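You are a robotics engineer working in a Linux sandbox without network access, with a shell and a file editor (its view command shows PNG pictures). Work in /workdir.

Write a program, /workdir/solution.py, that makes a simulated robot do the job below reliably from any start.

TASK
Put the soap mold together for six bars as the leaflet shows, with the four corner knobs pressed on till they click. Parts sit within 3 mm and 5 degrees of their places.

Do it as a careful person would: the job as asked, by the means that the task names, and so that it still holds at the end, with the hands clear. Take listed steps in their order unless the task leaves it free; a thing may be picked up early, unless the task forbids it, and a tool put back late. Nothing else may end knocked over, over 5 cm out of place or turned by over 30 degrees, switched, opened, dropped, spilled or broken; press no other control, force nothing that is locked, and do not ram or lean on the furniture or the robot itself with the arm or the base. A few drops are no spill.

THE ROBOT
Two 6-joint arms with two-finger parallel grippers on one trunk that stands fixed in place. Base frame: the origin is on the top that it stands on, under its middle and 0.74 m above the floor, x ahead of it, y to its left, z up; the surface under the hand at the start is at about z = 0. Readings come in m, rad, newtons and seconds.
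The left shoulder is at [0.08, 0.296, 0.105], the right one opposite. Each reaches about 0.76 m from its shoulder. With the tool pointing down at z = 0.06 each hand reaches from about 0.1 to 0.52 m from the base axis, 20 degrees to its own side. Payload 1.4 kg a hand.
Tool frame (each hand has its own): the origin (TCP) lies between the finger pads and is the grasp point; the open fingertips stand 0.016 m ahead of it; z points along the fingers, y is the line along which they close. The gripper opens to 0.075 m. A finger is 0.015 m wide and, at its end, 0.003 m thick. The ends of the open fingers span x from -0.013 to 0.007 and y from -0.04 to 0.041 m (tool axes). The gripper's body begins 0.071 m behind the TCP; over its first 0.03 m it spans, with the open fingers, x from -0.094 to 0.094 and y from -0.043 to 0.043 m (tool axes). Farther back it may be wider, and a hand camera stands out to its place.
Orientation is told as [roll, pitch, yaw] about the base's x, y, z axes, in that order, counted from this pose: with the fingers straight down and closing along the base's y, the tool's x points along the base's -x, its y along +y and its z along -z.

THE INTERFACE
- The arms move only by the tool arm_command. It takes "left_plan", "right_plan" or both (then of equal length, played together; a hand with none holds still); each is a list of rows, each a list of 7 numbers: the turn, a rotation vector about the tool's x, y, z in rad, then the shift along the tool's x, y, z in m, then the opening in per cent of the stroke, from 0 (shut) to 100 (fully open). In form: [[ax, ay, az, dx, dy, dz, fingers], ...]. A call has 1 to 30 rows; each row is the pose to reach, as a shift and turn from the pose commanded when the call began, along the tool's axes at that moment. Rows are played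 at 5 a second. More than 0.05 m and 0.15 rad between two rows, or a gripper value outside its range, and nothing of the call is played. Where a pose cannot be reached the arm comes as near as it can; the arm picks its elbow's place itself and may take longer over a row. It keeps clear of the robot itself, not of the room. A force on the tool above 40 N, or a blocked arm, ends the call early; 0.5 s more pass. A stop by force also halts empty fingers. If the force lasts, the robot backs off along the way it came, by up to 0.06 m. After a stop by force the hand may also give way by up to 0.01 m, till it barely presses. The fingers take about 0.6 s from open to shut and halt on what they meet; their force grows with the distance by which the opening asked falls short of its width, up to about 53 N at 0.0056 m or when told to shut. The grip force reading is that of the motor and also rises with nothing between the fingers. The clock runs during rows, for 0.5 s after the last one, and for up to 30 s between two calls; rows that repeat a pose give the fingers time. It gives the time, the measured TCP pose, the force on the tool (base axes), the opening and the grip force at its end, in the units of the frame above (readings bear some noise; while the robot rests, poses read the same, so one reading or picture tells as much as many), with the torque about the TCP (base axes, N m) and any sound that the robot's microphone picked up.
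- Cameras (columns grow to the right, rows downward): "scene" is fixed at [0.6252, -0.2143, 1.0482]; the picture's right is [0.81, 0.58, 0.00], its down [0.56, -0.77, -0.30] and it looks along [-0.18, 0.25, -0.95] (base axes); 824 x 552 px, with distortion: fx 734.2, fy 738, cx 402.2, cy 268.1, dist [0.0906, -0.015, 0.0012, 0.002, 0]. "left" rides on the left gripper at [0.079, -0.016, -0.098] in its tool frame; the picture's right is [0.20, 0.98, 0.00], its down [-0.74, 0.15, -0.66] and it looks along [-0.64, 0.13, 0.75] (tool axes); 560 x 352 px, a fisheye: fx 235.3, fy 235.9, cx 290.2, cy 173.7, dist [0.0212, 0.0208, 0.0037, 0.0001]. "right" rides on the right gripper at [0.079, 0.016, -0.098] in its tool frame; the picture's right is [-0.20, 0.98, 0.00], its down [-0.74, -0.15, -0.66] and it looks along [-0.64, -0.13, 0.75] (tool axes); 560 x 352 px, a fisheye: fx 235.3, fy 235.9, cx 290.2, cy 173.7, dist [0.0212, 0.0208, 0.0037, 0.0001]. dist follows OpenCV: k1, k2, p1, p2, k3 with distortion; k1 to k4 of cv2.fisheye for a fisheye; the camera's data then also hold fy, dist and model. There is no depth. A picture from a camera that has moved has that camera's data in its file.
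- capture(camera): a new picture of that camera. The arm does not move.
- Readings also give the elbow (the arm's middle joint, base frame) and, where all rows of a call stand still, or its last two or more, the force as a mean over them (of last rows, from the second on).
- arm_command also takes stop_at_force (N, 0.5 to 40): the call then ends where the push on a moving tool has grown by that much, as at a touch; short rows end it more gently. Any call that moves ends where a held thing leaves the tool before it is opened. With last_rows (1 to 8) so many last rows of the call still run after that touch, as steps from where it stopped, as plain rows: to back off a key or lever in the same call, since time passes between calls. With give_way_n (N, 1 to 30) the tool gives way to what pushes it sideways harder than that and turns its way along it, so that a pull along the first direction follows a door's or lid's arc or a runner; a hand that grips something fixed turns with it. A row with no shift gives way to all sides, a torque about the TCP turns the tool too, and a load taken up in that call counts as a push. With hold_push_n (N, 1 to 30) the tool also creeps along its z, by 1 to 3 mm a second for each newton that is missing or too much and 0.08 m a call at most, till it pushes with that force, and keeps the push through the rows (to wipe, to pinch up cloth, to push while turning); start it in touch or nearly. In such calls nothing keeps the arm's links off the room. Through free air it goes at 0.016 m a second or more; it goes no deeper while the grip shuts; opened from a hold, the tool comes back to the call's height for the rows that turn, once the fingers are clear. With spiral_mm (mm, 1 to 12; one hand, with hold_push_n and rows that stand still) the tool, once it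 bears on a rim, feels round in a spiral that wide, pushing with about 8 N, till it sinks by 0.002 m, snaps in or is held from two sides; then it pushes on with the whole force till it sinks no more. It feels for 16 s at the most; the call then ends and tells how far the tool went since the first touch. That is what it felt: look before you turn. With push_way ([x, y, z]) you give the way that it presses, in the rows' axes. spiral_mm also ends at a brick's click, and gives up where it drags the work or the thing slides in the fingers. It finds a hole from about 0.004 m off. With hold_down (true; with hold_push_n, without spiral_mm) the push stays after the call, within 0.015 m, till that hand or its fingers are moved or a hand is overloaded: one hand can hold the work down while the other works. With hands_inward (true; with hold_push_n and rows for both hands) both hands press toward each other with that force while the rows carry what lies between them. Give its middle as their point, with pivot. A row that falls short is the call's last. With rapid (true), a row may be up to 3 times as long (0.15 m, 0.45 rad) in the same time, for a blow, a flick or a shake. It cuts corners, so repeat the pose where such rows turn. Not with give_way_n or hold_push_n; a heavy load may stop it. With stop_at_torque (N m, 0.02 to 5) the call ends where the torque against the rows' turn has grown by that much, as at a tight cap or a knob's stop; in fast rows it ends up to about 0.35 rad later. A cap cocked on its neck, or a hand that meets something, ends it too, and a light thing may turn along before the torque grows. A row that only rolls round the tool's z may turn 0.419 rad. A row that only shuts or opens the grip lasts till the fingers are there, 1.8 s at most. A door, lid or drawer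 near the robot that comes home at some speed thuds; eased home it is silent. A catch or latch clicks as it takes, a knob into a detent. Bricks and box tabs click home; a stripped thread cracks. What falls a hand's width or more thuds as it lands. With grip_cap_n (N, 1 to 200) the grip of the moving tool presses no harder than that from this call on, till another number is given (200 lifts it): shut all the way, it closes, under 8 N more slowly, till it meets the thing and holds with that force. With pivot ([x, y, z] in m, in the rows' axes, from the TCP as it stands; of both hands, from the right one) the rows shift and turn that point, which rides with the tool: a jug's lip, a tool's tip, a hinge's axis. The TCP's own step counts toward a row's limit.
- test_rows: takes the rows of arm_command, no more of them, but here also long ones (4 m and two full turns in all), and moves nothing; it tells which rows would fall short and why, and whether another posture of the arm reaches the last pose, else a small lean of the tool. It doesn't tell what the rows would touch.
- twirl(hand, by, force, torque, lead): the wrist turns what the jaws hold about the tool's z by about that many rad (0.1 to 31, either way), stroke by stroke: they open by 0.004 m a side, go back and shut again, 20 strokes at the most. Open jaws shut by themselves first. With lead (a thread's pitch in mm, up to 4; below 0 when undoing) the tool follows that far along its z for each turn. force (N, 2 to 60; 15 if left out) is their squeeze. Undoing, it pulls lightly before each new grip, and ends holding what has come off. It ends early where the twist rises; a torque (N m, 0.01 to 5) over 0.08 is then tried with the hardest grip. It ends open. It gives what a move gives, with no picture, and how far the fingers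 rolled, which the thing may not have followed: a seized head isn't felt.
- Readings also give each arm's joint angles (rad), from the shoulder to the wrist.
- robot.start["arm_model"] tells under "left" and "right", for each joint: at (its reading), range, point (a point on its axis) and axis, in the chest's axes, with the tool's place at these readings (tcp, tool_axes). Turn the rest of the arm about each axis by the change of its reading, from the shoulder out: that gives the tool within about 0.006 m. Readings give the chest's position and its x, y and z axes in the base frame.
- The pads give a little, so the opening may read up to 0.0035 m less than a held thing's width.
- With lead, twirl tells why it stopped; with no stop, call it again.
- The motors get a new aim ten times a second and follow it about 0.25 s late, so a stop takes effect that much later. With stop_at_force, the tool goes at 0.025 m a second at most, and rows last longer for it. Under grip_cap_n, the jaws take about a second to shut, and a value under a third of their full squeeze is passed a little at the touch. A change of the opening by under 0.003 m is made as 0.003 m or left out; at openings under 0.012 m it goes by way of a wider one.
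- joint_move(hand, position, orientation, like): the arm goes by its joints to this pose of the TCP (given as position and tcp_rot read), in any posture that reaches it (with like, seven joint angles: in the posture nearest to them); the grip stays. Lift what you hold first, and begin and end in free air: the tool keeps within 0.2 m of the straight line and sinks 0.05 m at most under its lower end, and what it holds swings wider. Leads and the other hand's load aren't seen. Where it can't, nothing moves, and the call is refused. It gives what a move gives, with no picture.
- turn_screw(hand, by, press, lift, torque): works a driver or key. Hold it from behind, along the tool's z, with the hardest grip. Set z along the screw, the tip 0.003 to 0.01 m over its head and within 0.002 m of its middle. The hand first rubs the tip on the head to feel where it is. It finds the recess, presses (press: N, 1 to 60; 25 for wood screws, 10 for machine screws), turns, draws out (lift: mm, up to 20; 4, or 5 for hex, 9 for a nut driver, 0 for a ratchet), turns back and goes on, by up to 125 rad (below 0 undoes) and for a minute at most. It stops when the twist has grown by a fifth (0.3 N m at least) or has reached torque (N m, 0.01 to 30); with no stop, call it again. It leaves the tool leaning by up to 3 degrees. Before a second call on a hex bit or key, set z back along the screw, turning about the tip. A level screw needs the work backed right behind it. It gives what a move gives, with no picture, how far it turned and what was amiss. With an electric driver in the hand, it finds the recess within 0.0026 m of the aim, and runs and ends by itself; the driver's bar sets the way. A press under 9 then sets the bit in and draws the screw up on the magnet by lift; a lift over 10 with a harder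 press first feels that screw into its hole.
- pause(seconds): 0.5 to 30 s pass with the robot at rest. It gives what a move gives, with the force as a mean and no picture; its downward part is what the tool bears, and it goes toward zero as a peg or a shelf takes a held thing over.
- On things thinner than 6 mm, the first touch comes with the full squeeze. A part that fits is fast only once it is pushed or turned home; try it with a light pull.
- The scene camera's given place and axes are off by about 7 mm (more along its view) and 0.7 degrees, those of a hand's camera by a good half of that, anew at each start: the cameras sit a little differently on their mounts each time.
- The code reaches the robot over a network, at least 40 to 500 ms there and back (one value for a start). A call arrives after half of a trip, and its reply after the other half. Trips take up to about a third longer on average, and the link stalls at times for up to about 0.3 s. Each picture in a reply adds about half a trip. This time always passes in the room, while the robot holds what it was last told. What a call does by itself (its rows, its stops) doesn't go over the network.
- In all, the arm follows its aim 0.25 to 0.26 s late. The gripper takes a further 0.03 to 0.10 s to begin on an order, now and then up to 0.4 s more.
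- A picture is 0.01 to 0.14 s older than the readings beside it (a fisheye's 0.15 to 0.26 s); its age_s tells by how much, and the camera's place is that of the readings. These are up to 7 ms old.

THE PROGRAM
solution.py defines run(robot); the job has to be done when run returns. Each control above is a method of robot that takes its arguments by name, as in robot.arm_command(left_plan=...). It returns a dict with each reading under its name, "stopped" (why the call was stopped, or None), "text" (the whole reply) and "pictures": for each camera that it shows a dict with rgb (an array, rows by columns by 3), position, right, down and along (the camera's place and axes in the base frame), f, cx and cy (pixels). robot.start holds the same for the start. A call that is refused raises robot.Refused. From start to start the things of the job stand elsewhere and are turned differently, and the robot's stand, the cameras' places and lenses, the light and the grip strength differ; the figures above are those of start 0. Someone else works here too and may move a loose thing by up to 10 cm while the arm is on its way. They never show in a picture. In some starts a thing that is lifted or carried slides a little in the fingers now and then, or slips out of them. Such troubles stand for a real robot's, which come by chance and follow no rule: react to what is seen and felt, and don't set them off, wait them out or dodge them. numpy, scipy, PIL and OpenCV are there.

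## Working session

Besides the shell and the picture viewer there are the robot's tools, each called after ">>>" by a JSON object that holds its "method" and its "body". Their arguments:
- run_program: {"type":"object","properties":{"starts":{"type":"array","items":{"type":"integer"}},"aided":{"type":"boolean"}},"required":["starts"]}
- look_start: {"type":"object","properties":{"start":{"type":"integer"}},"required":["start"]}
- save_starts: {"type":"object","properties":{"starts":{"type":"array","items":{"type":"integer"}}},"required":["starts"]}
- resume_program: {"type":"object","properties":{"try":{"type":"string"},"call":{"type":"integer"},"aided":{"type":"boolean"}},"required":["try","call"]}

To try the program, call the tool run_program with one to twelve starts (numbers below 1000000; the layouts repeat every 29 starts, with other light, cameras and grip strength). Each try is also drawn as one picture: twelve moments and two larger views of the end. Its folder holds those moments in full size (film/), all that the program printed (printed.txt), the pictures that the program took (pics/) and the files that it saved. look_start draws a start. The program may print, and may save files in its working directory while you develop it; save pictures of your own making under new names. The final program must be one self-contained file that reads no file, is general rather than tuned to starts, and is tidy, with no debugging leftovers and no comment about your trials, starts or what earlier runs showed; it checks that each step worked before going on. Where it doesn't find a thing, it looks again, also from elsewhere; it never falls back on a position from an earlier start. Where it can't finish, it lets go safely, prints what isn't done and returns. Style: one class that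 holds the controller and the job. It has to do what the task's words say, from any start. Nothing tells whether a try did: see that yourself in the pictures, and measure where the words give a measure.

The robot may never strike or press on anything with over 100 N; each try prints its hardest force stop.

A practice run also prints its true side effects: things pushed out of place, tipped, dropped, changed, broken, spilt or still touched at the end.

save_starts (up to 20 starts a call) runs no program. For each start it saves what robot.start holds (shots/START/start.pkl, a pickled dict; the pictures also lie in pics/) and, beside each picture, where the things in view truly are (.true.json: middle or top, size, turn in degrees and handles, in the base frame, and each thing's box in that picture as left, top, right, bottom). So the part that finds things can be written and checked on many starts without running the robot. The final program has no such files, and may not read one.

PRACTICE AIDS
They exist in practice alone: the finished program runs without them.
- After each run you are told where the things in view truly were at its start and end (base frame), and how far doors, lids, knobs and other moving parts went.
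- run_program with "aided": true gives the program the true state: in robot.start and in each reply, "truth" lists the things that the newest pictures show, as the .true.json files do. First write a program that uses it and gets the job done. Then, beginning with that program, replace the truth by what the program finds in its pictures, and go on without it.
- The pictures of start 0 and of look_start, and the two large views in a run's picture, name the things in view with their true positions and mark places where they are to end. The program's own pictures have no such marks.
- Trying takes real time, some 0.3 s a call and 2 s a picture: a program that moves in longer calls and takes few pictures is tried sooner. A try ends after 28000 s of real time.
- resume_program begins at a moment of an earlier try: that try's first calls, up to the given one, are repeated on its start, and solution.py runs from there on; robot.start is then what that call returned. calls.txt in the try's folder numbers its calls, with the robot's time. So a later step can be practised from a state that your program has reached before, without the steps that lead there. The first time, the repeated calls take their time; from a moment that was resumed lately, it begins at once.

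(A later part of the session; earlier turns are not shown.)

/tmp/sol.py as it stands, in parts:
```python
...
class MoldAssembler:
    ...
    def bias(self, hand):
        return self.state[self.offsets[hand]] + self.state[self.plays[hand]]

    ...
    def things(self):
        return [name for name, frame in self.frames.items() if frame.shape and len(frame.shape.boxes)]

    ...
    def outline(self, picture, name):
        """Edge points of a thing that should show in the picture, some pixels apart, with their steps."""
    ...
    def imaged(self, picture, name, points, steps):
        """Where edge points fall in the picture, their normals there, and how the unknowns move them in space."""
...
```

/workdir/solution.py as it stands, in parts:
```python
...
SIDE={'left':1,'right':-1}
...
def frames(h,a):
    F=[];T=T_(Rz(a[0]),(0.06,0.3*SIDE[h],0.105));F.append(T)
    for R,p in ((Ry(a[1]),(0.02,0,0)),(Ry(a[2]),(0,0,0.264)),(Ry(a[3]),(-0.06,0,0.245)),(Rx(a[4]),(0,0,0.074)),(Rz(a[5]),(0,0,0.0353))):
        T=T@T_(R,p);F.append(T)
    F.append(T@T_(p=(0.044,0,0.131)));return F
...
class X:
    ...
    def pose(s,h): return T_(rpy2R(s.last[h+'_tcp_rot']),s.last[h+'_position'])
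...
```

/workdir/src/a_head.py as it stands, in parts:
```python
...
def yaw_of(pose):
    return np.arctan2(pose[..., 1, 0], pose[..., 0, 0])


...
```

```bash
cd /workdir && cat src/c_move.py
```

```text
    def family(self, name):
        return [name] + [part for part in self.on(name) if self.frames[part].shape is not KNOB]

    def look(self, hand, *needed, wide=False):
        """Takes a picture with a hand's camera and matches the needed things and what the hand holds."""
        picture = self.snap(hand)
        needed = list(needed) + self.on(hand)
        extra = [name for name in ('base', *STANDS) if wide and name not in needed]
        names = list(dict.fromkeys(part for name in needed + extra for part in self.family(name)))
        for name in names:
            self.doubt(name, IN_HAND if self.frames[name].parent == hand else CREEP)
        for _ in range(2):
            fit = self.match(picture, names)
            missing = [name for name in needed if fit.quality[name] < GOOD_FIT]
            if not missing:
                self.learn(picture, names, fit)
                return picture
            for name in missing:
                self.doubt(name, 8 * IN_HAND if self.frames[name].parent == hand else spread(FLAT + (4,), (12, 12, 0)))
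            self.fade(self.plays[hand], 2 * PLAY, 0.5)
        raise RuntimeError(f'the {missing[0]} is not where it was expected')

    def survey(self):
        """Parks both arms and finds the things again in the scene picture."""
        for hand in SIDE:
            self.park(hand)
        picture = self.snap('scene')
        for name in SHAPES:
            self.refind(picture, name)
        return picture

    def refind(self, picture, name):
        if name in self.frames:
            self.doubt(name, spread(FLAT + (1,), (3, 3, 0)))
            fit = self.match(picture, self.family(name))
            if fit.quality[name] > 0.65:
                self.learn(picture, self.family(name), fit)
                return
        if not self.find(picture, name):
            raise RuntimeError(f'the {name} cannot be found')

    # ------------------------------------------------------------ keeping clear

    def ease(self, hand, poses):
        return slack(joints_for(hand, poses) - self.bias(hand))

    def room_at(self, points, ignore=()):
        """Distance from points to the nearest thing or fixed part of the robot, as far as it is under 5 cm."""
        columns = [(0, 0, 0.05, 9.)] + [(*root_of(hand)[:2], 0.05, 0.15) for hand in SIDE]
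        room = np.min([np.maximum(norm(points[..., :2] - [x, y], axis=-1) - radius, points[..., Z] - height)
                       for x, y, radius, height in columns], 0)
        for name in self.things():
            if name not in ignore:
                boxes, local = self.frames[name].shape.boxes, carry(inv(self.pose(name)), points)
                gaps = distance_to(np.array([[boxes[:, 0].min(0), boxes[:, 1].max(0)]]), local)
                gaps[gaps < 0.1] = distance_to(boxes, local[gaps < 0.1])
                room = np.minimum(room, gaps)
        return room

    def clearance(self, hand, joints, gap=None, ignore=()):
        """How far an arm and its load are from everything else at each of some true joint angles."""
        middles, radii = arm_balls(hand, joints, self.gap(hand) if gap is None else gap)
        tool = arm_frames(hand, joints)[..., 6, :, :]
        for name in self.on(hand):
            boxes = self.frames[name].shape.boxes
            (x0, y0, z0), (x1, y1, z1) = boxes[:, 0].min(0), boxes[:, 1].max(0)
            hull = np.array(list(product(np.linspace(x0, x1, 9), (y0, y1), (z0, z1))))
            middles = np.concatenate([middles, carry(tool @ self.pose(name, hand), hull)], -2)
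            radii = np.r_[radii, np.zeros(len(hull))]
        other = 'left' if hand == 'right' else 'right'
        others, other_radii = arm_balls(other, self.joints[other] + self.bias(other), self.gap(other))
        apart = (norm(middles[..., None, :] - others, axis=-1) - other_radii).min(-1) - 0.02
        room = np.minimum(self.room_at(middles, list(ignore) + self.on(hand)), np.minimum(apart, middles[..., Z]))
        if 'leaflet' in self.frames:
            room = np.minimum(room, 0.12 - carry(inv(self.pose('leaflet')), middles)[..., Y])
        return (room - radii).min(-1)

    def route(self, hand, start, end, margin=0.025):
        """A way through joint space that keeps clear, directly or over random via points."""
        def dense(corners):
            legs = [np.linspace(a, b, int(abs((b - a) * [2, 2, 1.5, 1, 1, 1]).max() / 0.06) + 2)
                    for a, b in zip(corners, corners[1:])]
            return np.concatenate([legs[0]] + [leg[1:] for leg in legs[1:]])

        def is_clear(way):
            places = arm_frames(hand, way)[:, 6, :3, 3]
            from_ends = norm(places[:, None] - places[[0, -1]], axis=2)
            needed = np.minimum(margin, (at_ends - 2 * MM + 0.15 * from_ends).min(1))
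            return slack(way - self.bias(hand)).min() > least_slack and (self.clearance(hand, way) > needed).all()

        def raised(joints, height):
            pose = arm_frames(hand, joints)[6]
            inward = (root_of(hand) - pose[:3, 3]) * [1, 1, 0] * self.random.uniform(0, 0.3)
            return joints_for(hand, shift(*inward + [0, 0, height]) @ pose)

        ends = np.array([start, end])
        at_ends, least_slack = self.clearance(hand, ends), min(0.05, slack(ends - self.bias(hand)).min() - 0.01)
        options = [[start, end]]
        for count in range(150):
            up = [raised(joints, self.random.uniform(0.01, 0.04 + count * MM)) for joints in ends]
            middle = (up[0] + up[1]) / 2 + self.random.normal(0, count / 300, 6) + [0, -count / 300, 0, 0, 0, 0]
            options.append([start, up[0], middle, up[1], end])
        for corners in options:
            way = dense(corners)
            if is_clear(np.r_[way[:-1:5], way[-1:]]) and is_clear(way):
                return way
        raise RuntimeError(f'the {hand} arm finds no clear way')

    # ------------------------------------------------------------ moving

    def note(self, reply):
        self.reading = reply
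        self.joints = {hand: joints_for(hand, self.read_pose(hand)) for hand in SIDE}

    def send(self, hand, poses, **options):
        """Commands tool poses, one a row, in the robot's own uncorrected terms."""
        for first in range(0, len(poses), 30):
            part = poses[first:first + 30]
            rows = np.c_[to_vector(inv(self.command[hand]) @ part), np.full(len(part), self.opening[hand])]
            self.note(self.robot.arm_command(**{hand + '_plan': rows.tolist()}, **options))
            self.command[hand] = part[-1]
            if self.reading['stopped']:
                self.command[hand] = self.read_pose(hand)
                self.adrift.add(hand)
                raise RuntimeError(f"the {hand} arm was stopped: {self.reading['stopped']}")

    def synchronise(self, hand):
        """In free air, makes the commanded pose a known one."""
        pose, (q1, q2, q3, q4, q5, q6), side = self.read_pose(hand), self.joints[hand].tolist(), -SIDE[hand]
        self.note(self.robot.joint_move(
            hand=hand, position=pose[:3, 3].tolist(), like=[side * q1, q2, 0, q3, q4, side * q5 + np.pi / 2, side * q6],
            orientation=Rotation.from_matrix((pose @ DOWN)[:3, :3]).as_euler('xyz').tolist()))
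        self.command[hand] = pose
        self.adrift.discard(hand)

    def aim(self, hand, poses):
        """The joint readings at which the tool truly has these poses."""
        return joints_for(hand, poses @ inv(from_vector(self.state[self.frames[hand].slot]))) - self.bias(hand)

    def follow(self, hand, joints, step=0.03, rest=2):
        """Commands a way of joint readings in rows of about the given length, then rests for some rows."""
        poses = np.r_[self.command[hand][None], arm_frames(hand, joints)[:, 6]]
        rows = []
        for start, end in zip(poses, poses[1:]):
            move = to_vector(inv(start) @ end)
            count = int(max(norm(move[:3]) / 4, norm(move[3:])) / step) + 1
            rows.extend(between(start, end, np.arange(1, count + 1) / count))
        self.send(hand, np.array(rows + rows[-1:] * rest))

    def travel_to_joints(self, hand, end):
        if hand in self.adrift:
            self.synchronise(hand)
        way = self.route(hand, self.joints[hand] + self.bias(hand), end)
        self.trim[hand] = np.zeros(6)
        self.follow(hand, np.r_[way[2:-1:2], way[-1:]] - self.bias(hand))

    def travel(self, hand, goal):
        """Brings a tool to a true pose by a clear way, with the other arm out of the way."""
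        self.park('left' if hand == 'right' else 'right')
        if self.ease(hand, goal) < 0:
            raise RuntimeError(f'the {hand} hand cannot reach its goal')
        self.travel_to_joints(hand, self.aim(hand, goal) + self.bias(hand))

    def park(self, hand):
        if abs(self.joints[hand] - self.homes[hand]).max() > 0.1:
            self.travel_to_joints(hand, self.homes[hand] + self.bias(hand))

    def glide(self, hand, goal, step=0.008, rest=2):
        """Moves a tool straight to a true pose."""
        self.follow(hand, self.aim(hand, goal[None]) + self.trim[hand], step, rest)

    def settle(self, hand, goal, tolerance=0.7 * MM, rounds=4):
        """Glides to a true pose and makes up for the joints' friction until the readings agree."""
        for _ in range(rounds):
            self.glide(hand, goal)
            miss = (self.pose(hand) - goal)[:3, 3]
            if norm(miss * [1, 1, 0.4]) < tolerance and norm(to_vector(inv(goal) @ self.pose(hand))[:3]) < 0.6 * DEG:
                return
            self.trim[hand] = np.clip(self.trim[hand] + 0.8 * (self.aim(hand, goal) - self.joints[hand]), -0.02, 0.02)

    def relax(self, hand):
        """Commands the pose that the hand has, so that it stops pushing."""
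        self.trim[hand] = np.zeros(6)
        self.follow(hand, self.joints[hand][None], 0.008)

    def rise(self, hand, height, step=0.012):
        """Moves a tool straight up, and back towards the shoulder as far as its reach demands."""
        pose = self.pose(hand)
        inward = (root_of(hand) - pose[:3, 3]) * [1, 1, 0]
        goals = shift(*(np.outer(np.linspace(0, 0.2, 21), inward) + [0, 0, height]).T) @ pose
        self.glide(hand, goals[np.argmax(self.ease(hand, goals) > min(0.05, self.ease(hand, pose)))], step)

    def set_gap(self, hand, gap):
        self.opening[hand] = 100 * gap / OPEN
        self.send(hand, np.tile(self.command[hand], (4, 1, 1)))

    def prepare(self):
        """Calibrates the hand cameras by the open fingers and folds both arms up, away from the table."""
        for hand in SIDE:
            self.opening[hand], self.trim[hand] = 100, np.zeros(6)
            self.homes[hand] = np.array([self.joints[hand][0], -0.55, 1.7, 1.35, 0, 0])
            self.synchronise(hand)
            self.follow(hand, np.linspace(self.joints[hand], self.homes[hand], 10)[1:])
            self.add(hand + ' fingers', hand, EYE, spread(0, 0.1), finger_shape(hand))
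            self.learn(self.snap(hand), [hand + ' fingers'])
```

```bash
cd /workdir && cat src/d_job.py src/e_tail.py; cat dev/lib.py
```

```text
    # ------------------------------------------------------------ planning

    def waiting(self, kind):
        """The plates of a kind that are not in the mold yet."""
        return [name for name in self.things() if name.startswith(kind) and self.frames[name].parent != 'base']

    def free_seats(self, kind):
        taken = [self.frames[name].rest[:3, 3] for name in self.on('base') if name.startswith(kind)]
        return [seat for seat in SEATS[kind] if all(norm(seat[:3, 3] - place) > 0.01 for place in taken)]

    def plate_ease(self, hand, kind, poses):
        """How easily a hand holds a plate at, and hovering over, some poses: by pose, end and tilt."""
        tools = poses[..., None, None, :, :] @ plate_grips(kind)
        return np.minimum(self.ease(hand, tools), self.ease(hand, shift(z=HOVER) @ tools)) - 0.1 * abs(TILTS - 35 * DEG)

    def pull_needed(self):
        """The shortest shift of the long board after which a hand takes its plates easily, and that hand."""
        board, parts = self.pose('long board'), self.family('long board')[1:]
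        hand = min(SIDE, key=lambda hand: norm(root_of(hand) - board[:3, 3]))
        if not parts:
            return EYE, hand
        inward = yaw_of(board) if (root_of(hand) - board[:3, 3]) @ board[:3, X] > 0 else yaw_of(board) + np.pi
        length, heading = (part.ravel() for part in np.meshgrid(np.arange(0, 0.2, 0.01), np.arange(-25, 26, 5) * DEG))
        moves = shift(length * np.cos(inward + heading), length * np.sin(inward + heading))
        ease = np.min([self.plate_ease(hand, part[:-2], moves @ self.pose(part))[..., TILTS < 46 * DEG].max((1, 2))
                       for part in parts], 0)
        if ease[0] > COMFORT / 2:
            return EYE, hand
        room = self.room_at(carry(moves @ board, rim_of('long board')), self.family('long board') + self.family('base'))
        merit = np.minimum(ease, 0.8 * COMFORT) - 0.3 * length + 8 * np.minimum(room.min(1), 0.025) - 0.01 * abs(heading)
        return moves[merit.argmax()], hand

    def workability(self, bases, pull):
        """How easily the hardest of the remaining steps is done, for some poses of the base."""
        worst = np.full(len(bases), np.inf)
        for kind in SEATS:
            parts = [(pull if self.frames[name].parent == 'long board' else EYE) @ self.pose(name)
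                     for name in self.waiting(kind) if self.frames[name].parent in STANDS]
            fetch = {hand: self.plate_ease(hand, kind, np.array(parts)).max(1).min(0) if parts else 1 for hand in SIDE}
            for seat in self.free_seats(kind):
                worst = np.minimum(worst, np.max([np.minimum(self.plate_ease(hand, kind, bases @ seat), fetch[hand])
                                                  for hand in SIDE], (0, 2, 3)))
        tops = carry(bases, POSTS + [0, 0, 0.04])
        press = np.max([self.ease(hand, facing(hand, tops, PRESS_TILTS[-1])) for hand in SIDE], 0).min(1)
        return np.minimum(worst, press)

    def base_room(self, bases, pull=EYE):
        """How far the base is from other things, the place where the long board is to go, and the table's sides."""
        rim = carry(bases, rim_of('base'))
        board = distance_to(SHAPES['long board'].boxes[:1], carry(inv(pull @ self.pose('long board')), rim))
        room = np.minimum(self.room_at(rim, ['base'] + self.on('base')), np.minimum(board, 0.355 - abs(rim[..., Y])))
        return room.min(-1)

    def plan_tow(self, pull):
        """The tow by one post that brings the base nearest to a good place: hand, grip on the base and way."""
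        base = self.pose('base')
        places = np.array(list(product(np.arange(0.24, 0.6, 0.02), np.arange(-0.26, 0.3, 0.02), np.arange(18) * 10 * DEG)))
        places = places[self.base_room(planar(*places.T), pull) > 0.025]
        merit = self.workability(planar(*places.T), pull)
        places = places[merit >= min(merit.max() - 0.03, COMFORT + 0.03)]
        moves = np.array(list(product(np.arange(-0.3, 0.31, 0.025), np.arange(-0.3, 0.31, 0.025), (-1, 0, 1))))
        moves = moves[(norm(moves[:, :2], axis=1) > 0.02) & (norm(moves[:, :2], axis=1) < 0.31)]
        options = []
        for post in POSTS:
            ways = towed(base, post, moves)
            off = np.hypot(norm(ways[:, -1, None, :2, 3] - places[:, :2], axis=2),
                           0.25 * wrap(yaw_of(ways[:, -1])[:, None] - places[:, 2], np.pi))
            costs = np.sort(off, 1)[:, :6].mean(1) + 0.05 * norm(moves[:, :2], axis=1) + 0.01 * abs(moves[:, 2])
            some = np.argsort(costs)[:400]
            costs = costs[some] + 3 * np.maximum(0.015 - self.base_room(ways[some]), 0).max(1)
            options += [(cost, post, way, twist) for cost, way, twist in zip(costs, ways[some], moves[some, 2])]
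        for _, post, way, twist in sorted(options, key=lambda option: option[0]):
            about = shift(*post)
            leads = way @ about @ spin(Z, twist * np.minimum(np.arange(1, len(way) + 1) * 10, 22) * DEG) @ inv(about)
            hand, grip = self.post_grip(post, leads)
            if hand:
                return hand, grip, leads, way[-1]
        raise RuntimeError('there is no way to bring the base within reach')

    def post_grip(self, post, way):
        """A hand and a grip on a post with which it can follow the base along a way."""
        base = self.pose('base')
        grips = shift(*(post - 2 * MM * np.sign(post))[:2], 0.057) @ pointing(
            np.arange(4)[:, None] * 90 * DEG, np.arange(0, 51, 5) * DEG).reshape(-1, 4, 4)
        poses = np.r_[(shift(z=0.05) @ base)[None], base[None], way[1::3], shift(z=0.03) @ way[-1:]]
        options = [(min(ease, 0.3) - 0.2 * grip[Z, X] ** 2, hand, grip) for hand in SIDE
                   for ease, grip in zip(self.ease(hand, poses[:, None] @ grips).min(0), grips) if ease > 0.1]
        for _, hand, grip in sorted(options, key=lambda option: -option[0]):
            joints = joints_for(hand, poses @ grip)
            if (self.clearance(hand, joints[:2], 0.05).min() > 0.008
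                    and self.clearance(hand, joints, 0.03, self.family('base')).min() > 0.015):
                return hand, grip
        return None, None

    def plan_plate(self, kind):
        """The easiest way to move a plate of a kind into the mold: hand, plate, grip and seat."""
        options = []
        for hand, part, seat in product(SIDE, self.waiting(kind), self.free_seats(kind)):
            fetch = self.plate_ease(hand, kind, self.pose(part))
            place = self.plate_ease(hand, kind, self.pose('base') @ seat)
            for end, way, tilt in product(range(2), range(2), range(len(TILTS))):
                ease = min(fetch[end, tilt], place[way, tilt])
                options.append((min(ease, 0.3) - 0.15 * abs(TILTS[tilt] - 35 * DEG), hand, part, end, way, tilt, seat))
        for ease, hand, part, end, way, tilt, seat in sorted(options, key=lambda option: -option[0]):
            grips = plate_grips(kind)[:, tilt]
            tools = np.array([self.pose(part) @ grips[end], self.pose('base') @ seat @ grips[way]])
            if ease > 0 and self.clearance(hand, joints_for(hand, tools), 0.02, [part]).min() > 2 * MM:
                return hand, part, grips[end], seat @ HALF_TURNS[way] @ HALF_TURNS[end]
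        raise RuntimeError(f'no hand reaches both a {kind} and its place')

    # ------------------------------------------------------------ making room to work

    def reach_for(self, hand, name, grip, gap, height=0.055):
        """Opens the fingers and brings them down to a grip on a thing, looking from above and from close by."""
        parent = self.frames[name].parent
        watched = [parent, name] if parent else [name]
        self.opening[hand] = 100 * gap / OPEN
        self.travel(hand, shift(z=height) @ self.pose(name) @ grip)
        self.look(hand, *watched, wide=True)
        self.glide(hand, shift(z=0.6 * height) @ self.pose(name) @ grip)
        self.look(hand, *watched)
        self.settle(hand, self.pose(name) @ grip, 1.2 * MM, 3)

    def close_on(self, hand, name, width):
        self.set_gap(hand, 0)
        if not width - 3.5 * MM < self.gap(hand) < width + 3 * MM:
            raise RuntimeError(f'the {hand} hand has not got hold of the {name}')

    def bring_base(self):
        """Tows the base by its posts until the remaining steps are within easy reach."""
        for count in range(6):
            pull, _ = self.pull_needed()
            base = self.pose('base')[None]
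            if self.workability(base, pull)[0] > COMFORT - 0.03 * (count + 1) and (
                    pull is EYE or self.base_room(base, pull)[0] > 0.008):
                return
            hand, grip, way, end = self.plan_tow(pull)
            self.reach_for(hand, 'base', grip, 0.05, 0.05)
            self.close_on(hand, 'base', 0.024)
            tools = shift(z=0.004) @ way @ grip
            move = (tools[-1] - tools[0])[:3, 3]
            tools = np.r_[tools, shift(*move / norm(move) * 0.028) @ tools[-1:]]
            self.follow(hand, self.aim(hand, tools), 0.012, 3)
            self.relax(hand)
            self.set_gap(hand, 0.05)
            self.add('base', None, end, spread(FLAT + (8,), (15, 15, 0.2)))
            self.rise(hand, 0.05)
            self.park(hand)
            self.refind(self.snap('scene'), 'base')
        raise RuntimeError('the base does not come within reach')

    def bring_board(self):
        """Draws the long board within reach by one of its plates, which jams in its clips when it is leant."""
        for lean in (8, 10, 12, 14):
            pull, hand = self.pull_needed()
            if pull is EYE:
                return
            options = []
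            for part, turn, tilt in product(self.family('long board')[1:], HALF_TURNS, np.arange(30, 61, 3) * DEG):
                grip = turn @ shift(0.012 - self.frames[part].shape.half, 0, 0.042) @ pointing(0, tilt)
                tool = self.pose(part) @ grip
                ease = min(self.ease(hand, tool), self.ease(hand, shift(z=0.035) @ tool) + 0.03, 0.15)
                options.append((ease - 0.2 * tilt, part, grip))
            _, part, grip = max(options, key=lambda option: option[0])
            self.reach_for(hand, part, grip, 0.04, 0.035)
            self.close_on(hand, part, self.frames[part].shape.thickness)
            self.board_home = self.pose('long board') if self.board_home is None else self.board_home
            plate, move = self.pose(part), pull[:3, 3]
            leant = plate @ spin(X, lean * DEG * np.sign(self.pose(part, 'long board')[Y, 3])) @ grip
            shares = np.linspace(0, 1 + 0.02 / norm(move), 8)
            tools = shift(*np.outer(move, shares)) @ leant @ spin(Y, -np.minimum(shares, 0.5) * 20 * DEG)
            self.follow(hand, self.aim(hand, tools), 0.008, 3)
            self.glide(hand, pull @ plate @ grip @ spin(Y, -10 * DEG))
            self.relax(hand)
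            self.set_gap(hand, 0.03)
            self.add('long board', None, pull @ self.pose('long board'), spread(FLAT + (4,), (15, 10, 0.2)))
            self.doubt(part, spread(0, (10, 0, 0)))
            self.rise(hand, 0.05)
            self.park(hand)
            self.refind(self.snap('scene'), 'long board')
        raise RuntimeError('the long board does not come within reach')

    # ------------------------------------------------------------ the plates

    def fit_plate(self, kind):
        hand, part, grip, seat = self.plan_plate(kind)
        board = self.frames[part].parent
        self.reach_for(hand, part, grip, 0.034)
        held = self.pose(part, hand)
        self.close_on(hand, part, PLATES[kind].thickness)
        self.relax(hand)
        squared = to_vector(held @ grip) * [0, 1, 0, 1, 0, 1]
        self.add(part, hand, from_vector(squared) @ inv(grip), spread((1.2, 2, 1.2), (2.5, 1.5, 2.5)))
        self.doubt(board, spread(FLAT + (1,), (2, 2, 0)))
        self.rise(hand, 0.025, 0.005)
        self.rise(hand, HOVER - 0.02)
        self.insert(hand, part, seat)

    def insert(self, hand, part, seat):
        def tool(height, offset=EYE):
            return self.pose('base') @ seat @ shift(z=height) @ offset @ inv(self.pose(part, hand))

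        def ends():
            half = self.frames[part].shape.half
            return carry(inv(seat) @ self.pose(part, 'base'), np.array([[-half, 0, 0], [half, 0, 0]]))

        self.travel(hand, tool(HOVER))
        self.look(hand, 'base')
        for _ in range(3):
            self.settle(hand, tool(0.056))
            self.look(hand, 'base')
            print('   aligned', (ends() / MM).round(1).tolist())
            if abs(ends()[:, :2]).max() < 0.8 * MM:
                break
        stuck = 0
        while stuck < 4:
            height = ends()[:, Z].mean()
            if height < 1.5 * MM:
                break
            rows = np.arange(1, 25 if stuck else 9)
            size = (0, 3, 5, 7)[stuck] * MM * np.sin(np.pi * rows / len(rows)) ** 0.5
            sway = shift(size * np.sin(rows * 2 * np.pi / 12), size * np.sin(rows * 2 * np.pi / 7.5),
                         -0.012 * np.minimum(rows / 8, 1))
            self.follow(hand, self.aim(hand, tool(max(height, 0.006), sway)) + self.trim[hand], 0.03)
            if stuck:
                self.look(hand, 'base')
            print('   down', stuck, (ends() / MM).round(1).tolist())
            stuck = 0 if height - ends()[:, Z].mean() > 4 * MM else stuck + 1
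        self.look(hand, 'base')
        print('   end', (ends() / MM).round(1).tolist())
        if ends()[:, Z].max() > 4 * MM:
            raise RuntimeError(f'the {part} does not go in')
        self.relax(hand)
        self.set_gap(hand, 0.02)
        self.add(part, 'base', seat, spread((1, 0.3, 0.5), (0.7, 0.7, 0.4)))
        self.rise(hand, 0.06)

    def run(self):
        self.board_home = None
        self.prepare()
        self.survey()
        self.bring_base()
        self.bring_board()
        for kind in SEATS:
            while self.waiting(kind):
                self.fit_plate(kind)


def run(robot):
    MoldAssembler(robot).run()
import sys,os,glob,pickle,json,time,cv2,numpy as np
sys.path.insert(0,'/workdir/dev')
np.set_printoptions(precision=3,suppress=True,linewidth=170)
src=''.join(open(f).read() for f in sorted(glob.glob('/workdir/src/[a-e]_*.py')))
open('/tmp/sol.py','w').write(src)
exec(compile(src,'/tmp/sol.py','exec'))
from mont import mont
class Fake:
    def __init__(s,n): s.start=pickle.load(open(f'/workdir/shots/{n}/start.pkl','rb'));s.true=json.load(open(f'/workdir/shots/{n}/pics/000_scene.true.json'))['things']
    def capture(s,camera): return {'pictures':s.start['pictures']}
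def overlay(m,pic,names,s=2):
    im=cv2.resize(np.uint8(pic.rgb[:,:,::-1]),None,fx=s,fy=s,interpolation=cv2.INTER_CUBIC)
    for k,n in enumerate(names):
        p,st=m.outline(pic,n)
        if len(p):
            for u in m.imaged(pic,n,p,st).pixels: cv2.circle(im,(int((u[0]+.5)*s),int((u[1]+.5)*s)),1 if s>1.5 else 0,[(0,0,255),(255,0,0),(0,255,255),(255,0,255)][k%4],-1)
    return im
```

View /workdir/start0/pics/000_scene.png

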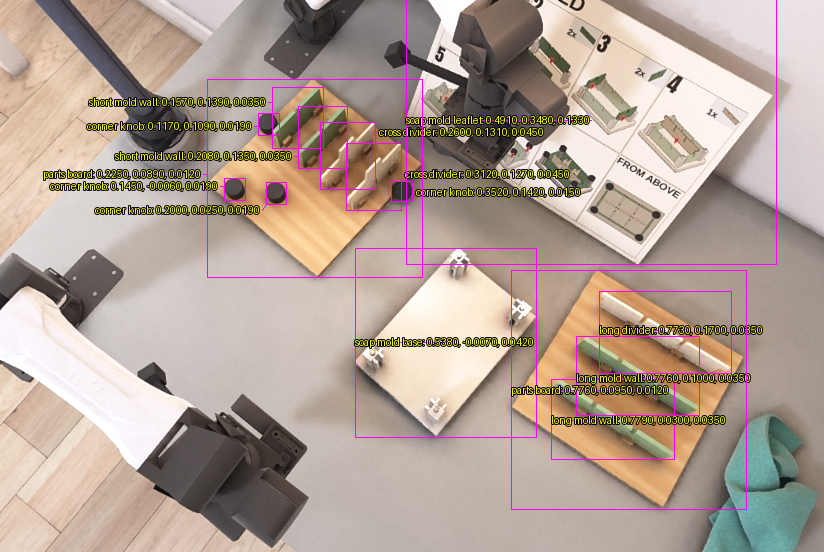

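```bash
cd /workdir && cat dev/mont.py dev/t1.py dev/t4.py; ls runs; head -c 2500 shots/0/pics/000_scene.true.json; grep -n -i knob dev/truth_table.txt | head -20; head -30 dev/truth_table.txt
```

```text
import sys,cv2,numpy as np
def mont(ims,cols,out,scale=1):
    ims=[cv2.resize(i,None,fx=scale,fy=scale,interpolation=cv2.INTER_CUBIC if scale>1 else cv2.INTER_AREA) if scale!=1 else i for i in ims]
    h=max(i.shape[0] for i in ims);w=max(i.shape[1] for i in ims)
    rows=(len(ims)+cols-1)//cols
    M=np.zeros((rows*h,cols*w,3),np.uint8)
    for k,i in enumerate(ims): M[k//cols*h:k//cols*h+i.shape[0],k%cols*w:k%cols*w+i.shape[1]]=i
    cv2.imwrite(out,M)
if __name__=='__main__':
    cols=int(sys.argv[1]);sc=float(sys.argv[2]);ims=[]
    for f in sys.argv[3:]:
        i=cv2.imread(f);cv2.putText(i,f.split('/')[-1][:-4],(3,14),0,0.5,(0,255,255),1);ims.append(i)
    mont(ims,cols,'/workdir/dev/m.png',sc)
def crop(f,x0,y0,w,h,s=5,gamma=1,step=20):
    i=cv2.imread(f) if isinstance(f,str) else f
    i=i[y0:y0+h,x0:x0+w]; i=(255*(i/255.)**gamma).astype(np.uint8); i=cv2.resize(i,None,fx=s,fy=s,interpolation=cv2.INTER_CUBIC)
    for x in range((x0+9)//10*10,x0+w,10):
        X=int((x-x0+.5)*s); cv2.line(i,(X,0),(X,6),(0,0,255),1)
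        if x%step==0: cv2.putText(i,str(x),(X-12,18),0,0.4,(0,0,255),1)
    for y in range((y0+9)//10*10,y0+h,10):
        Y=int((y-y0+.5)*s); cv2.line(i,(0,Y),(6,Y),(0,0,255),1)
        if y%step==0: cv2.putText(i,str(y),(8,Y+4),0,0.4,(0,0,255),1)
    return i
from lib import *
for n in map(int,sys.argv[1:]):
    r=Fake(n);m=MoldAssembler(r);pic=m.snap('scene');t=time.time();o=f'{n:2d} '
    fk=max(abs(joints_for(h,m.read_pose(h))-__import__('kin').canon(h,r.start[h+'_joint angles'])).max() for h in SIDE)
    for name in ('long board','short board','base','leaflet'):
        okk=m.find(pic,name)
    f=m.refine(pic,['long board','short board','base','leaflet'],m.state)
    for name,tn in (('long board','parts board'),('short board','parts board'),('base','soap mold base'),('leaflet','soap mold leaflet')):
        T=m.pose(name);c=[x for x in r.true if x['name']==tn]
        if not c: o+='   ?   ';continue
        c=min(c,key=lambda x:norm(T[:2,3]-x['centre'][:2]));e=(T[:2,3]-c['centre'][:2])*1000
        o+=f"| {e[0]:4.0f} {e[1]:4.0f} {np.degrees(wrap(yaw_of(T)-c.get('yaw',0)*DEG,np.pi if name=='base' else 2*np.pi)):5.1f} q{f.quality[name]:.2f} "
    print(o,f'{time.time()-t:.1f}s fk{fk:.3f}',flush=True)
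    cv2.imwrite(f'/tmp/o{n}.png',overlay(m,pic,m.things()))
from lib import *
def truthworld(n):
    r=Fake(n);m=MoldAssembler(r);t0=json.load(open(f'/workdir/shots/{n}/pics/000_scene.true.json'))['things']
    pic=m.snap('scene')
    for name in ('long board','short board','base'): m.find(pic,name)
    lf=[x for x in t0 if 'leaflet' in x['name']]
    m.add('leaflet',None,planar(*lf[0]['centre'][:2],lf[0].get('yaw',0)*DEG) if lf else planar(0.64,0.22,-90*DEG),spread(0,0),SHAPES['leaflet'])
    for k,x in enumerate([x for x in t0 if 'knob' in x['name']]): m.add(f'knob {k}',None,shift(*x['centre']),spread(0,0),KNOB)
    for h in SIDE: m.joints[h]=np.array([m.joints[h][0],-0.55,1.7,1.35,0,0])
    return m
if __name__=='__main__':
  for n in map(int,sys.argv[1:]):
    m=truthworld(n);t=time.time();pull,h=m.pull_needed();o=f'{n} pull {pull[:2,3]} '
    f=lambda T:f'({T[0,3]:.2f},{T[1,3]:.2f},{wrap(yaw_of(T),np.pi)/DEG:.0f})'
    for c in range(5):
        b=m.pose('base')[None];w=m.workability(b,pull)[0];room=m.base_room(b,pull)[0];o+=f'{f(b[0])} w{w:.2f} r{room*1000:.0f} '
        if w>COMFORT-0.03*(c+1) and (pull is EYE or room>0.008): break
        try: hand,grip,way,end=m.plan_tow(pull)
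        except RuntimeError as e: o+=str(e);break
        o+=f'[{hand[0]} t{np.arcsin(-grip[2,0])/DEG:.0f}] {m.base_room(way).min()*1000:.0f} ';m.add('base',None,end,spread(0,0))
    print(o,f'{time.time()-t:.1f}s',flush=True)
003_start2
004_start2
005_start22
006_start30
007_start1
008_start1
009_start13
010_start14
{"time_s": 0.0, "things": [{"name": "soap mold base", "centre": [0.538, -0.007, 0.042], "size": [0.22, 0.152, 0.083], "yaw": -95.0, "tilt": 0, "foot_top_z": [0.0, 0.083], "box": [355, 248, 536, 437]}, {"name": "long mold wall", "centre": [0.779, 0.03, 0.035], "size": [0.166, 0.006, 0.05], "yaw": 2.0, "tilt": 0, "foot_top_z": [0.01, 0.06], "box": [551, 379, 674, 459]}, {"name": "short mold wall", "centre": [0.157, 0.139, 0.035], "size": [0.098, 0.006, 0.05], "yaw": 86.0, "tilt": 0, "foot_top_z": [0.01, 0.06], "box": [272, 87, 323, 148]}, {"name": "cross divider", "centre": [0.26, 0.131, 0.045], "size": [0.118, 0.004, 0.07], "yaw": 86.0, "tilt": 0, "foot_top_z": [0.01, 0.08], "box": [320, 122, 375, 189]}, {"name": "long mold wall", "centre": [0.776, 0.1, 0.035], "size": [0.166, 0.006, 0.05], "yaw": 2.0, "tilt": 0, "foot_top_z": [0.01, 0.06], "box": [576, 336, 699, 415]}, {"name": "short mold wall", "centre": [0.208, 0.135, 0.035], "size": [0.098, 0.006, 0.05], "yaw": 86.0, "tilt": 0, "foot_top_z": [0.01, 0.06], "box": [298, 106, 347, 168]}, {"name": "cross divider", "centre": [0.312, 0.127, 0.045], "size": [0.118, 0.004, 0.07], "yaw": 86.0, "tilt": 0, "foot_top_z": [0.01, 0.08], "box": [346, 143, 401, 210]}, {"name": "long divider", "centre": [0.773, 0.17, 0.035], "size": [0.186, 0.004, 0.05], "yaw": 2.0, "tilt": 0, "foot_top_z": [0.01, 0.06], "box": [599, 291, 731, 373]}, {"name": "corner knob", "centre": [0.145, -0.006, 0.019], "size": [0.029, 0.029, 0.017],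 "yaw": 118.0, "tilt": 0, "foot_top_z": [0.01, 0.027], "box": [224, 178, 245, 200]}, {"name": "corner knob", "centre": [0.2, 0.025, 0.019], "size": [0.029, 0.029, 0.017], "yaw": -4.0, "tilt": 0, "foot_top_z": [0.01, 0.027], "box": [266, 182, 286, 204]}, {"name": "corner knob", "centre": [0.117, 0.109, 0.019], "size": [0.029, 0.029, 0.017], "yaw": 144.0, "tilt": 0, "foot_top_z": [0.01, 0.027], "box": [258, 113, 279, 135]}, {"name": "corner knob", "centre": [0.352, 0.142, 0.015], "size": [0.029, 0.029, 0.017], "yaw": 154.0, "tilt": 36, "foot_top_z": [-0.003, 0.033], "box": [391, 181, 412, 201]}, {"name": "soap mold leaflet", "centre": [0.491, 0.348, 0.133], "size": [0.42, 0.193, 0.265], "yaw": 0.0, "tilt": 0, "foot_top_z": [0.0, 0.265], "box": [406, -23, 776, 264]}, {"name": "parts board", "centre": [0.225, 0.089, 0.012], "size": [0.23, 0.24, 0.024], "yaw": -4.0, "tilt": 0, "foot_top_z": [0.0, 0.024], "box": [207, 79, 422, 277]}, {"name": "parts board", "centre": [0.776, 0.095, 0.012], "size": [0.23, 0.247:    corner knob 0.145,-0.006,0.019 y118 | 0.200,0.025,0.019 y-4 | 0.117,0.109,0.019 y144 | 0.352,0.142,0.015 y154 t36
16:    corner knob 0.165,0.222,0.015 y2 t29 | 0.153,-0.011,0.019 y-68 | 0.337,0.031,0.019 y-60 | 0.191,0.050,0.019 y-138
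25:    corner knob 0.310,0.580,0.019 y-180 | 0.328,0.495,0.019 y-90 | 0.308,0.372,0.019 y5 | 0.353,0.352,0.015 y112 t35
34:    corner knob 0.094,0.158,0.009 y162 | 0.101,0.077,0.014 y-115 t30 | 0.122,0.009,0.019 y-9 | 0.309,0.028,0.019 y0
43:    corner knob 0.347,0.076,0.016 y-94 t39 | 0.350,0.172,0.014 y63 t29 | 0.203,0.035,0.019 y-15 | 0.103,0.157,0.015 y-118 t36
52:    corner knob 0.160,0.035,0.019 y-56 | 0.237,0.033,0.019 y63 | 0.104,0.048,0.019 y-55 | 0.301,0.031,0.019 y10
61:    corner knob 0.195,0.046,0.019 y-15 | 0.109,0.034,0.015 y91 t32 | 0.265,0.031,0.019 y3 | 0.359,0.214,0.014 y-83 t85
70:    corner knob 0.105,0.070,0.019 y153 | 0.217,0.028,0.019 y-48 | 0.121,0.220,0.014 y178 t26 | 0.350,0.002,0.009 y22
79:    corner knob 0.111,0.184,0.019 y-99 | 0.111,0.126,0.019 y156 | 0.199,0.062,0.019 y-160 | 0.124,0.053,0.019 y152
88:    corner knob 0.126,-0.007,0.019 y-67 | 0.093,0.047,0.014 y84 t85 | 0.113,0.143,0.019 y-32 | 0.349,0.154,0.015 y-1 t30
97:    corner knob 0.101,0.002,0.014 y13 t29 | 0.350,0.184,0.014 y43 t28 | 0.137,0.220,0.015 y87 t36 | 0.331,-0.011,0.019 y58
106:    corner knob 0.153,0.028,0.019 y0 | 0.099,0.109,0.014 y26 t28 | 0.257,0.028,0.019 y0 | 0.309,0.028,0.019 y0
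115:    corner knob 0.118,0.088,0.019 y108 | 0.205,0.058,0.019 y-160 | 0.095,0.176,0.009 y26 | 0.309,0.028,0.019 y0
124:    corner knob 0.117,0.181,0.019 y-150 | 0.249,0.036,0.019 y72 | 0.090,0.079,0.014 y-87 t85 | 0.348,-0.007,0.015 y71 t34
133:    corner knob 0.142,0.055,0.019 y89 | 0.101,-0.001,0.015 y-45 t30 | 0.208,0.031,0.019 y1 | 0.349,0.052,0.015 y85 t30
142:    corner knob 0.121,0.054,0.019 y92 | 0.205,0.028,0.019 y0 | 0.257,0.028,0.019 y0 | 0.309,0.028,0.019 y0
151:    corner knob 0.139,0.036,0.019 y137 | 0.115,0.094,0.019 y82 | 0.257,0.028,0.019 y0 | 0.362,0.018,0.014 y115 t85
160:    corner knob 0.100,0.117,0.015 y163 t36 | 0.128,0.003,0.019 y-27 | 0.321,0.020,0.019 y-88 | 0.361,0.120,0.014 y107 t90
169:    corner knob 0.101,0.082,0.015 y26 t33 | 0.202,0.058,0.019 y-100 | 0.171,0.221,0.015 y-104 t33 | 0.257,0.037,0.019 y-171
178:    corner knob 0.134,0.056,0.019 y-69 | 0.350,0.208,0.014 y14 t28 | 0.220,0.023,0.019 y-90 | 0.309,0.028,0.019 y0
START 0 L [0.3867, 0.221, 0.1354] R [0.3985, -0.2965, 0.1194] cam [ 0.6252 -0.2143  1.0482] 734.2
    soap mold base 0.538,-0.007,0.042 y-95
    long mold wall 0.779,0.030,0.035 y2 | 0.776,0.100,0.035 y2
    short mold wall 0.157,0.139,0.035 y86 | 0.208,0.135,0.035 y86
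    cross divider 0.260,0.131,0.045 y86 | 0.312,0.127,0.045 y86
    long divider 0.773,0.170,0.035 y2
    corner knob 0.145,-0.006,0.019 y118 | 0.200,0.025,0.019 y-4 | 0.117,0.109,0.019 y144 | 0.352,0.142,0.015 y154 t36
    soap mold leaflet 0.491,0.348,0.133 y0
    parts board 0.225,0.089,0.012 y-4 | 0.776,0.095,0.012 y2
START 1 L [0.3893, 0.22, 0.1256] R [0.3974, -0.2959, 0.1195] cam [ 0.5066 -0.1873  1.0859] 741.4
    soap mold base 0.506,0.084,0.042 y-62
    long mold wall 0.765,0.020,0.035 y-3 | 0.768,0.090,0.035 y-3
    short mold wall 0.153,0.138,0.035 y90 | 0.205,0.138,0.035 y90
    cross divider 0.257,0.138,0.045 y90 | 0.309,0.138,0.045 y90
    long divider 0.772,0.160,0.035 y-3
    corner knob 0.165,0.222,0.015 y2 t29 | 0.153,-0.011,0.019 y-68 | 0.337,0.031,0.019 y-60 | 0.191,0.050,0.019 y-138
    soap mold leaflet 0.470,0.344,0.133 y0
    parts board 0.225,0.093,0.012 y0 | 0.768,0.085,0.012 y-3
START 2 L [0.1873, 0.6294, 0.1101] R [0.3989, -0.2966, 0.1192] cam [0.1024 0.1829 1.0887] 741.4
    soap mold base 0.320,0.205,0.042 y-1
    long mold wall 0.338,-0.102,0.035 y-91 | 0.408,-0.103,0.035 y-91
    short mold wall 0.438,0.547,0.035 y0 | 0.438,0.495,0.035 y0
    cross divider 0.438,0.443,0.045 y0 | 0.438,0.391,0.045 y0
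    long divider 0.478,-0.105,0.035 y-91
    corner knob 0.310,0.580,0.019 y-180 | 0.328,0.495,0.019 y-90 | 0.308,0.372,0.019 y5 | 0.353,0.352,0.015 y112 t35
    teal washcloth 0.355,-0.280,0.023 y999
    parts board 0.403,-0.103,0.012 y-91 | 0.393,0.475,0.012 y-90
START 3 L [0.3881, 0.2205, 0.1253] R [0.399, -0.2961, 0.1168] cam [ 0.3022 -0.2787  1.0507] 693.6
    soap mold base 0.486,0.030,0.042 y-173
    long mold wall 0.780,0.020,0.035 y12 | 0.765,0.088,0.035 y12
```

```bash
cd /workdir && cat > dev/hook.py <<'EOF'


# ======== development hooks ========
import time as _time, traceback as _tb, pickle as _pk
np.set_printoptions(precision=3, suppress=True, linewidth=170)
_LOG = open('log.txt', 'w')
def log(*a):
    print(*a, file=_LOG, flush=True)
def _overlay(m, pic, names, s=2):
    im = cv2.resize(np.uint8(pic.rgb[:, :, ::-1]), None, fx=s, fy=s, interpolation=cv2.INTER_CUBIC)
    for k, n in enumerate(names):
        p, st = m.outline(pic, n)
        if len(p):
            for u in m.imaged(pic, n, p, st).pixels:
                cv2.circle(im, (int((u[0] + .5) * s), int((u[1] + .5) * s)), 1,
                           [(0, 0, 255), (255, 0, 0), (0, 255, 255), (255, 0, 255)][k % 4], -1)
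    return im
class _Rob:
    def __init__(s, r):
        s.r, s.start, s.Refused, s.n, s.truth = r, r.start, r.Refused, 0, r.start.get('truth')
    def __getattr__(s, k):
        f = getattr(s.r, k)
        def g(**kw):
            rep = f(**kw)
            s.n += 1
            if 'truth' in rep: s.truth = rep['truth']
            extra = [l for l in rep.get('text', '').split('\n') if any(w in l.lower() for w in ('sound', 'heard', 'click', 'thud', 'microph', 'short', 'slip'))]
            if extra or rep.get('stopped'): log(f'   #{s.n} {k}', rep.get('stopped'), extra)
            return rep
        return g
_Base = MoldAssembler
class MoldAssembler(_Base):
    count = 0
    def __init__(self, robot):
        _Base.__init__(self, _Rob(robot))
    def snap(self, camera):
        pic = _Base.snap(self, camera)
        pic.n = self.robot.n
        return pic
    def dump(self, tag):
        d = {k: v for k, v in self.__dict__.items() if k not in ('robot',)}
        d['frames'] = {k: Data(slot=f.slot, parent=f.parent, rest=f.rest, shape=next((('P', a) for a, b in PLATES.items() if b is f.shape), None) or next((('S', a) for a, b in SHAPES.items() if b is f.shape), None) or (('K', 0) if f.shape is KNOB else None)) for k, f in self.frames.items()}
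        _pk.dump(d, open(f'state_{tag}.pkl', 'wb'))
    def match(self, picture, names):
        if getattr(picture, 'dumped', 0) == 0 and DUMP:
            picture.dumped = 1
            self.dump(f'{picture.n:03d}')
            _pk.dump((picture.camera, picture.lens, names), open(f'pic_{picture.n:03d}.pkl', 'wb'))
        return _Base.match(self, picture, names)
    def learn(self, picture, names, fit=None):
        fit = fit or self.match(picture, names)
        good = _Base.learn(self, picture, names, fit)
        log(f'  #{picture.n} t={self.reading["clock"]:.0f} {picture.camera}:', ' '.join(f'{n.replace(" ", "_")}={fit.quality[n]:.2f}/{fit.counts[n]}' for n in names if fit.counts[n] > 7))
        cv2.imwrite(f'o{picture.n:03d}.jpg', _overlay(self, picture, names))
        return good
    def look(self, hand, *needed, **kw):
        try:
            return _Base.look(self, hand, *needed, **kw)
        except RuntimeError:
            log('  look failed', needed)
            raise
def _traced(name):
    f = getattr(_Base, name)
    def g(self, *a, **k):
        t = _time.process_time()
        log(f'> {name} #{self.robot.n} t={self.reading["clock"]:.0f}', [x for x in a if isinstance(x, (str, int, float))])
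        r = f(self, *a, **k)
        if name in ('survey', 'bring_base', 'bring_board', 'fit_plate', 'fit_knob', 'return_board'):
            for n in SHAPES:
                if n in self.frames: log('    ', n, self.pose(n)[:3, 3], round(yaw_of(self.pose(n)) / DEG, 1))
            for h in SIDE: log('     bias', h, (self.bias(h) / DEG).round(1))
        return r
    setattr(MoldAssembler, name, g)
for _n in ('survey', 'bring_base', 'bring_board', 'fit_plate', 'insert', 'reach_for', 'close_on', 'fit_knob', 'return_board', 'press', 'lay_flat', 'park', 'recover'):
    if hasattr(_Base, _n): _traced(_n)
DUMP = True
def run(robot):
    m = MoldAssembler(robot)
    try:
        m.run()
    except Exception:
        log(_tb.format_exc())
        print(_tb.format_exc()[-400:])
        for c in ('scene', 'left', 'right'):
            p = m.snap(c)
            cv2.imwrite(f'fail_{c}.jpg', _overlay(m, p, m.things()))
    log('calls', m.robot.n, 'clock', m.reading['clock'], 'cpu', _time.process_time())
EOF
cat > dev/build.sh <<'EOF'
#!/bin/bash
cd /workdir
if [ "$1" = final ]; then cat src/[a-e]_*.py > solution.py; else cat src/[a-e]_*.py dev/hook.py $1 > solution.py; fi
python3 -m py_compile solution.py && wc -l solution.py
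EOF
chmod +x dev/build.sh; sed -i "s/            print('   aligned'/            log('   aligned'/; s/            print('   down'/            log('   down'/; s/        print('   end'/        log('   end'/" src/d_job.py; dev/build.sh
```

```text
1296 solution.py
```

>>> {"method": "run_program", "body": {"starts": [2], "aided": true}}

```text
start 2: the program ran to its end; ended at 188 s after 95 calls; force stops 0; side effects: mold side1 is still touched; picture: runs/011_start2/film.png
truly, at the start (base frame, m): soap mold base middle [0.32, 0.205, 0.042], turned -1.0 degrees; long mold wall middle [0.338, -0.102, 0.035], turned -91.0 degrees; short mold wall middle [0.438, 0.547, 0.035], turned 0.0 degrees; cross divider middle [0.438, 0.443, 0.045], turned 0.0 degrees; long mold wall middle [0.408, -0.103, 0.035], turned -91.0 degrees; short mold wall middle [0.438, 0.495, 0.035], turned 0.0 degrees; cross divider middle [0.438, 0.391, 0.045], turned 0.0 degrees; long divider middle [0.478, -0.105, 0.035], turned -91.0 degrees; corner knob middle [0.31, 0.58, 0.019], turned -180.0 degrees; corner knob middle [0.328, 0.495, 0.019], turned -90.0 degrees; corner knob middle [0.308, 0.372, 0.019], turned 5.0 degrees; corner knob middle [0.353, 0.352, 0.015], turned 112.0 degrees; teal washcloth middle [0.355, -0.28, 0.023], its own corners [[0.35, -0.289, 0.003], [0.463, -0.302, 0.005], [0.404, -0.333, 0.036], [0.226, -0.307, 0.003]], 26% lying open; parts board middle [0.403, -0.103, 0.012], turned -91.0 degrees; parts board middle [0.393, 0.475, 0.012], turned -90.0 degrees
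truly, at the end (base frame, m): soap mold base middle [0.329, 0.18, 0.042], turned 13.0 degrees; long mold wall middle [0.317, 0.234, 0.047], turned 13.0 degrees; short mold wall middle [0.438, 0.547, 0.035], turned 0.0 degrees; cross divider middle [0.438, 0.443, 0.045], turned 0.0 degrees; long mold wall middle [0.341, 0.125, 0.05], turned 13.0 degrees; short mold wall middle [0.438, 0.495, 0.035], turned 0.0 degrees; cross divider middle [0.438, 0.391, 0.045], turned 0.0 degrees; long divider middle [0.478, -0.105, 0.035], turned -91.0 degrees; corner knob middle [0.31, 0.58, 0.019], turned -180.0 degrees; corner knob middle [0.328, 0.495, 0.019], turned -90.0 degrees; corner knob middle [0.308, 0.372, 0.019], turned 5.0 degrees; corner knob middle [0.353, 0.352, 0.015], turned 112.0 degrees; parts board middle [0.403, -0.103, 0.012], turned -91.0 degrees; teal washcloth middle [0.355, -0.28, 0.023], its own corners [[0.35, -0.289, 0.003], [0.463, -0.302, 0.005], [0.404, -0.333, 0.036], [0.226, -0.307, 0.003]], 26% lying open; soap mold leaflet middle [0.64, 0.231, 0.133], turned -90.0 degrees; parts board middle [0.393, 0.475, 0.012], turned -90.0 degrees
lution.py", line 1185, in insert
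    self.look(hand, 'base')
    ~~~~~~~~~^^^^^^^^^^^^^^
  File "solution.py", line 1267, in look
    return _Base.look(self, hand, *needed, **kw)
           ~~~~~~~~~~^^^^^^^^^^^^^^^^^^^^^^^^^^^
  File "solution.py", line 774, in look
    raise RuntimeError(f'the {missing[0]} is not where it was expected')
RuntimeError: the long wall 1 is not where it was expected
```

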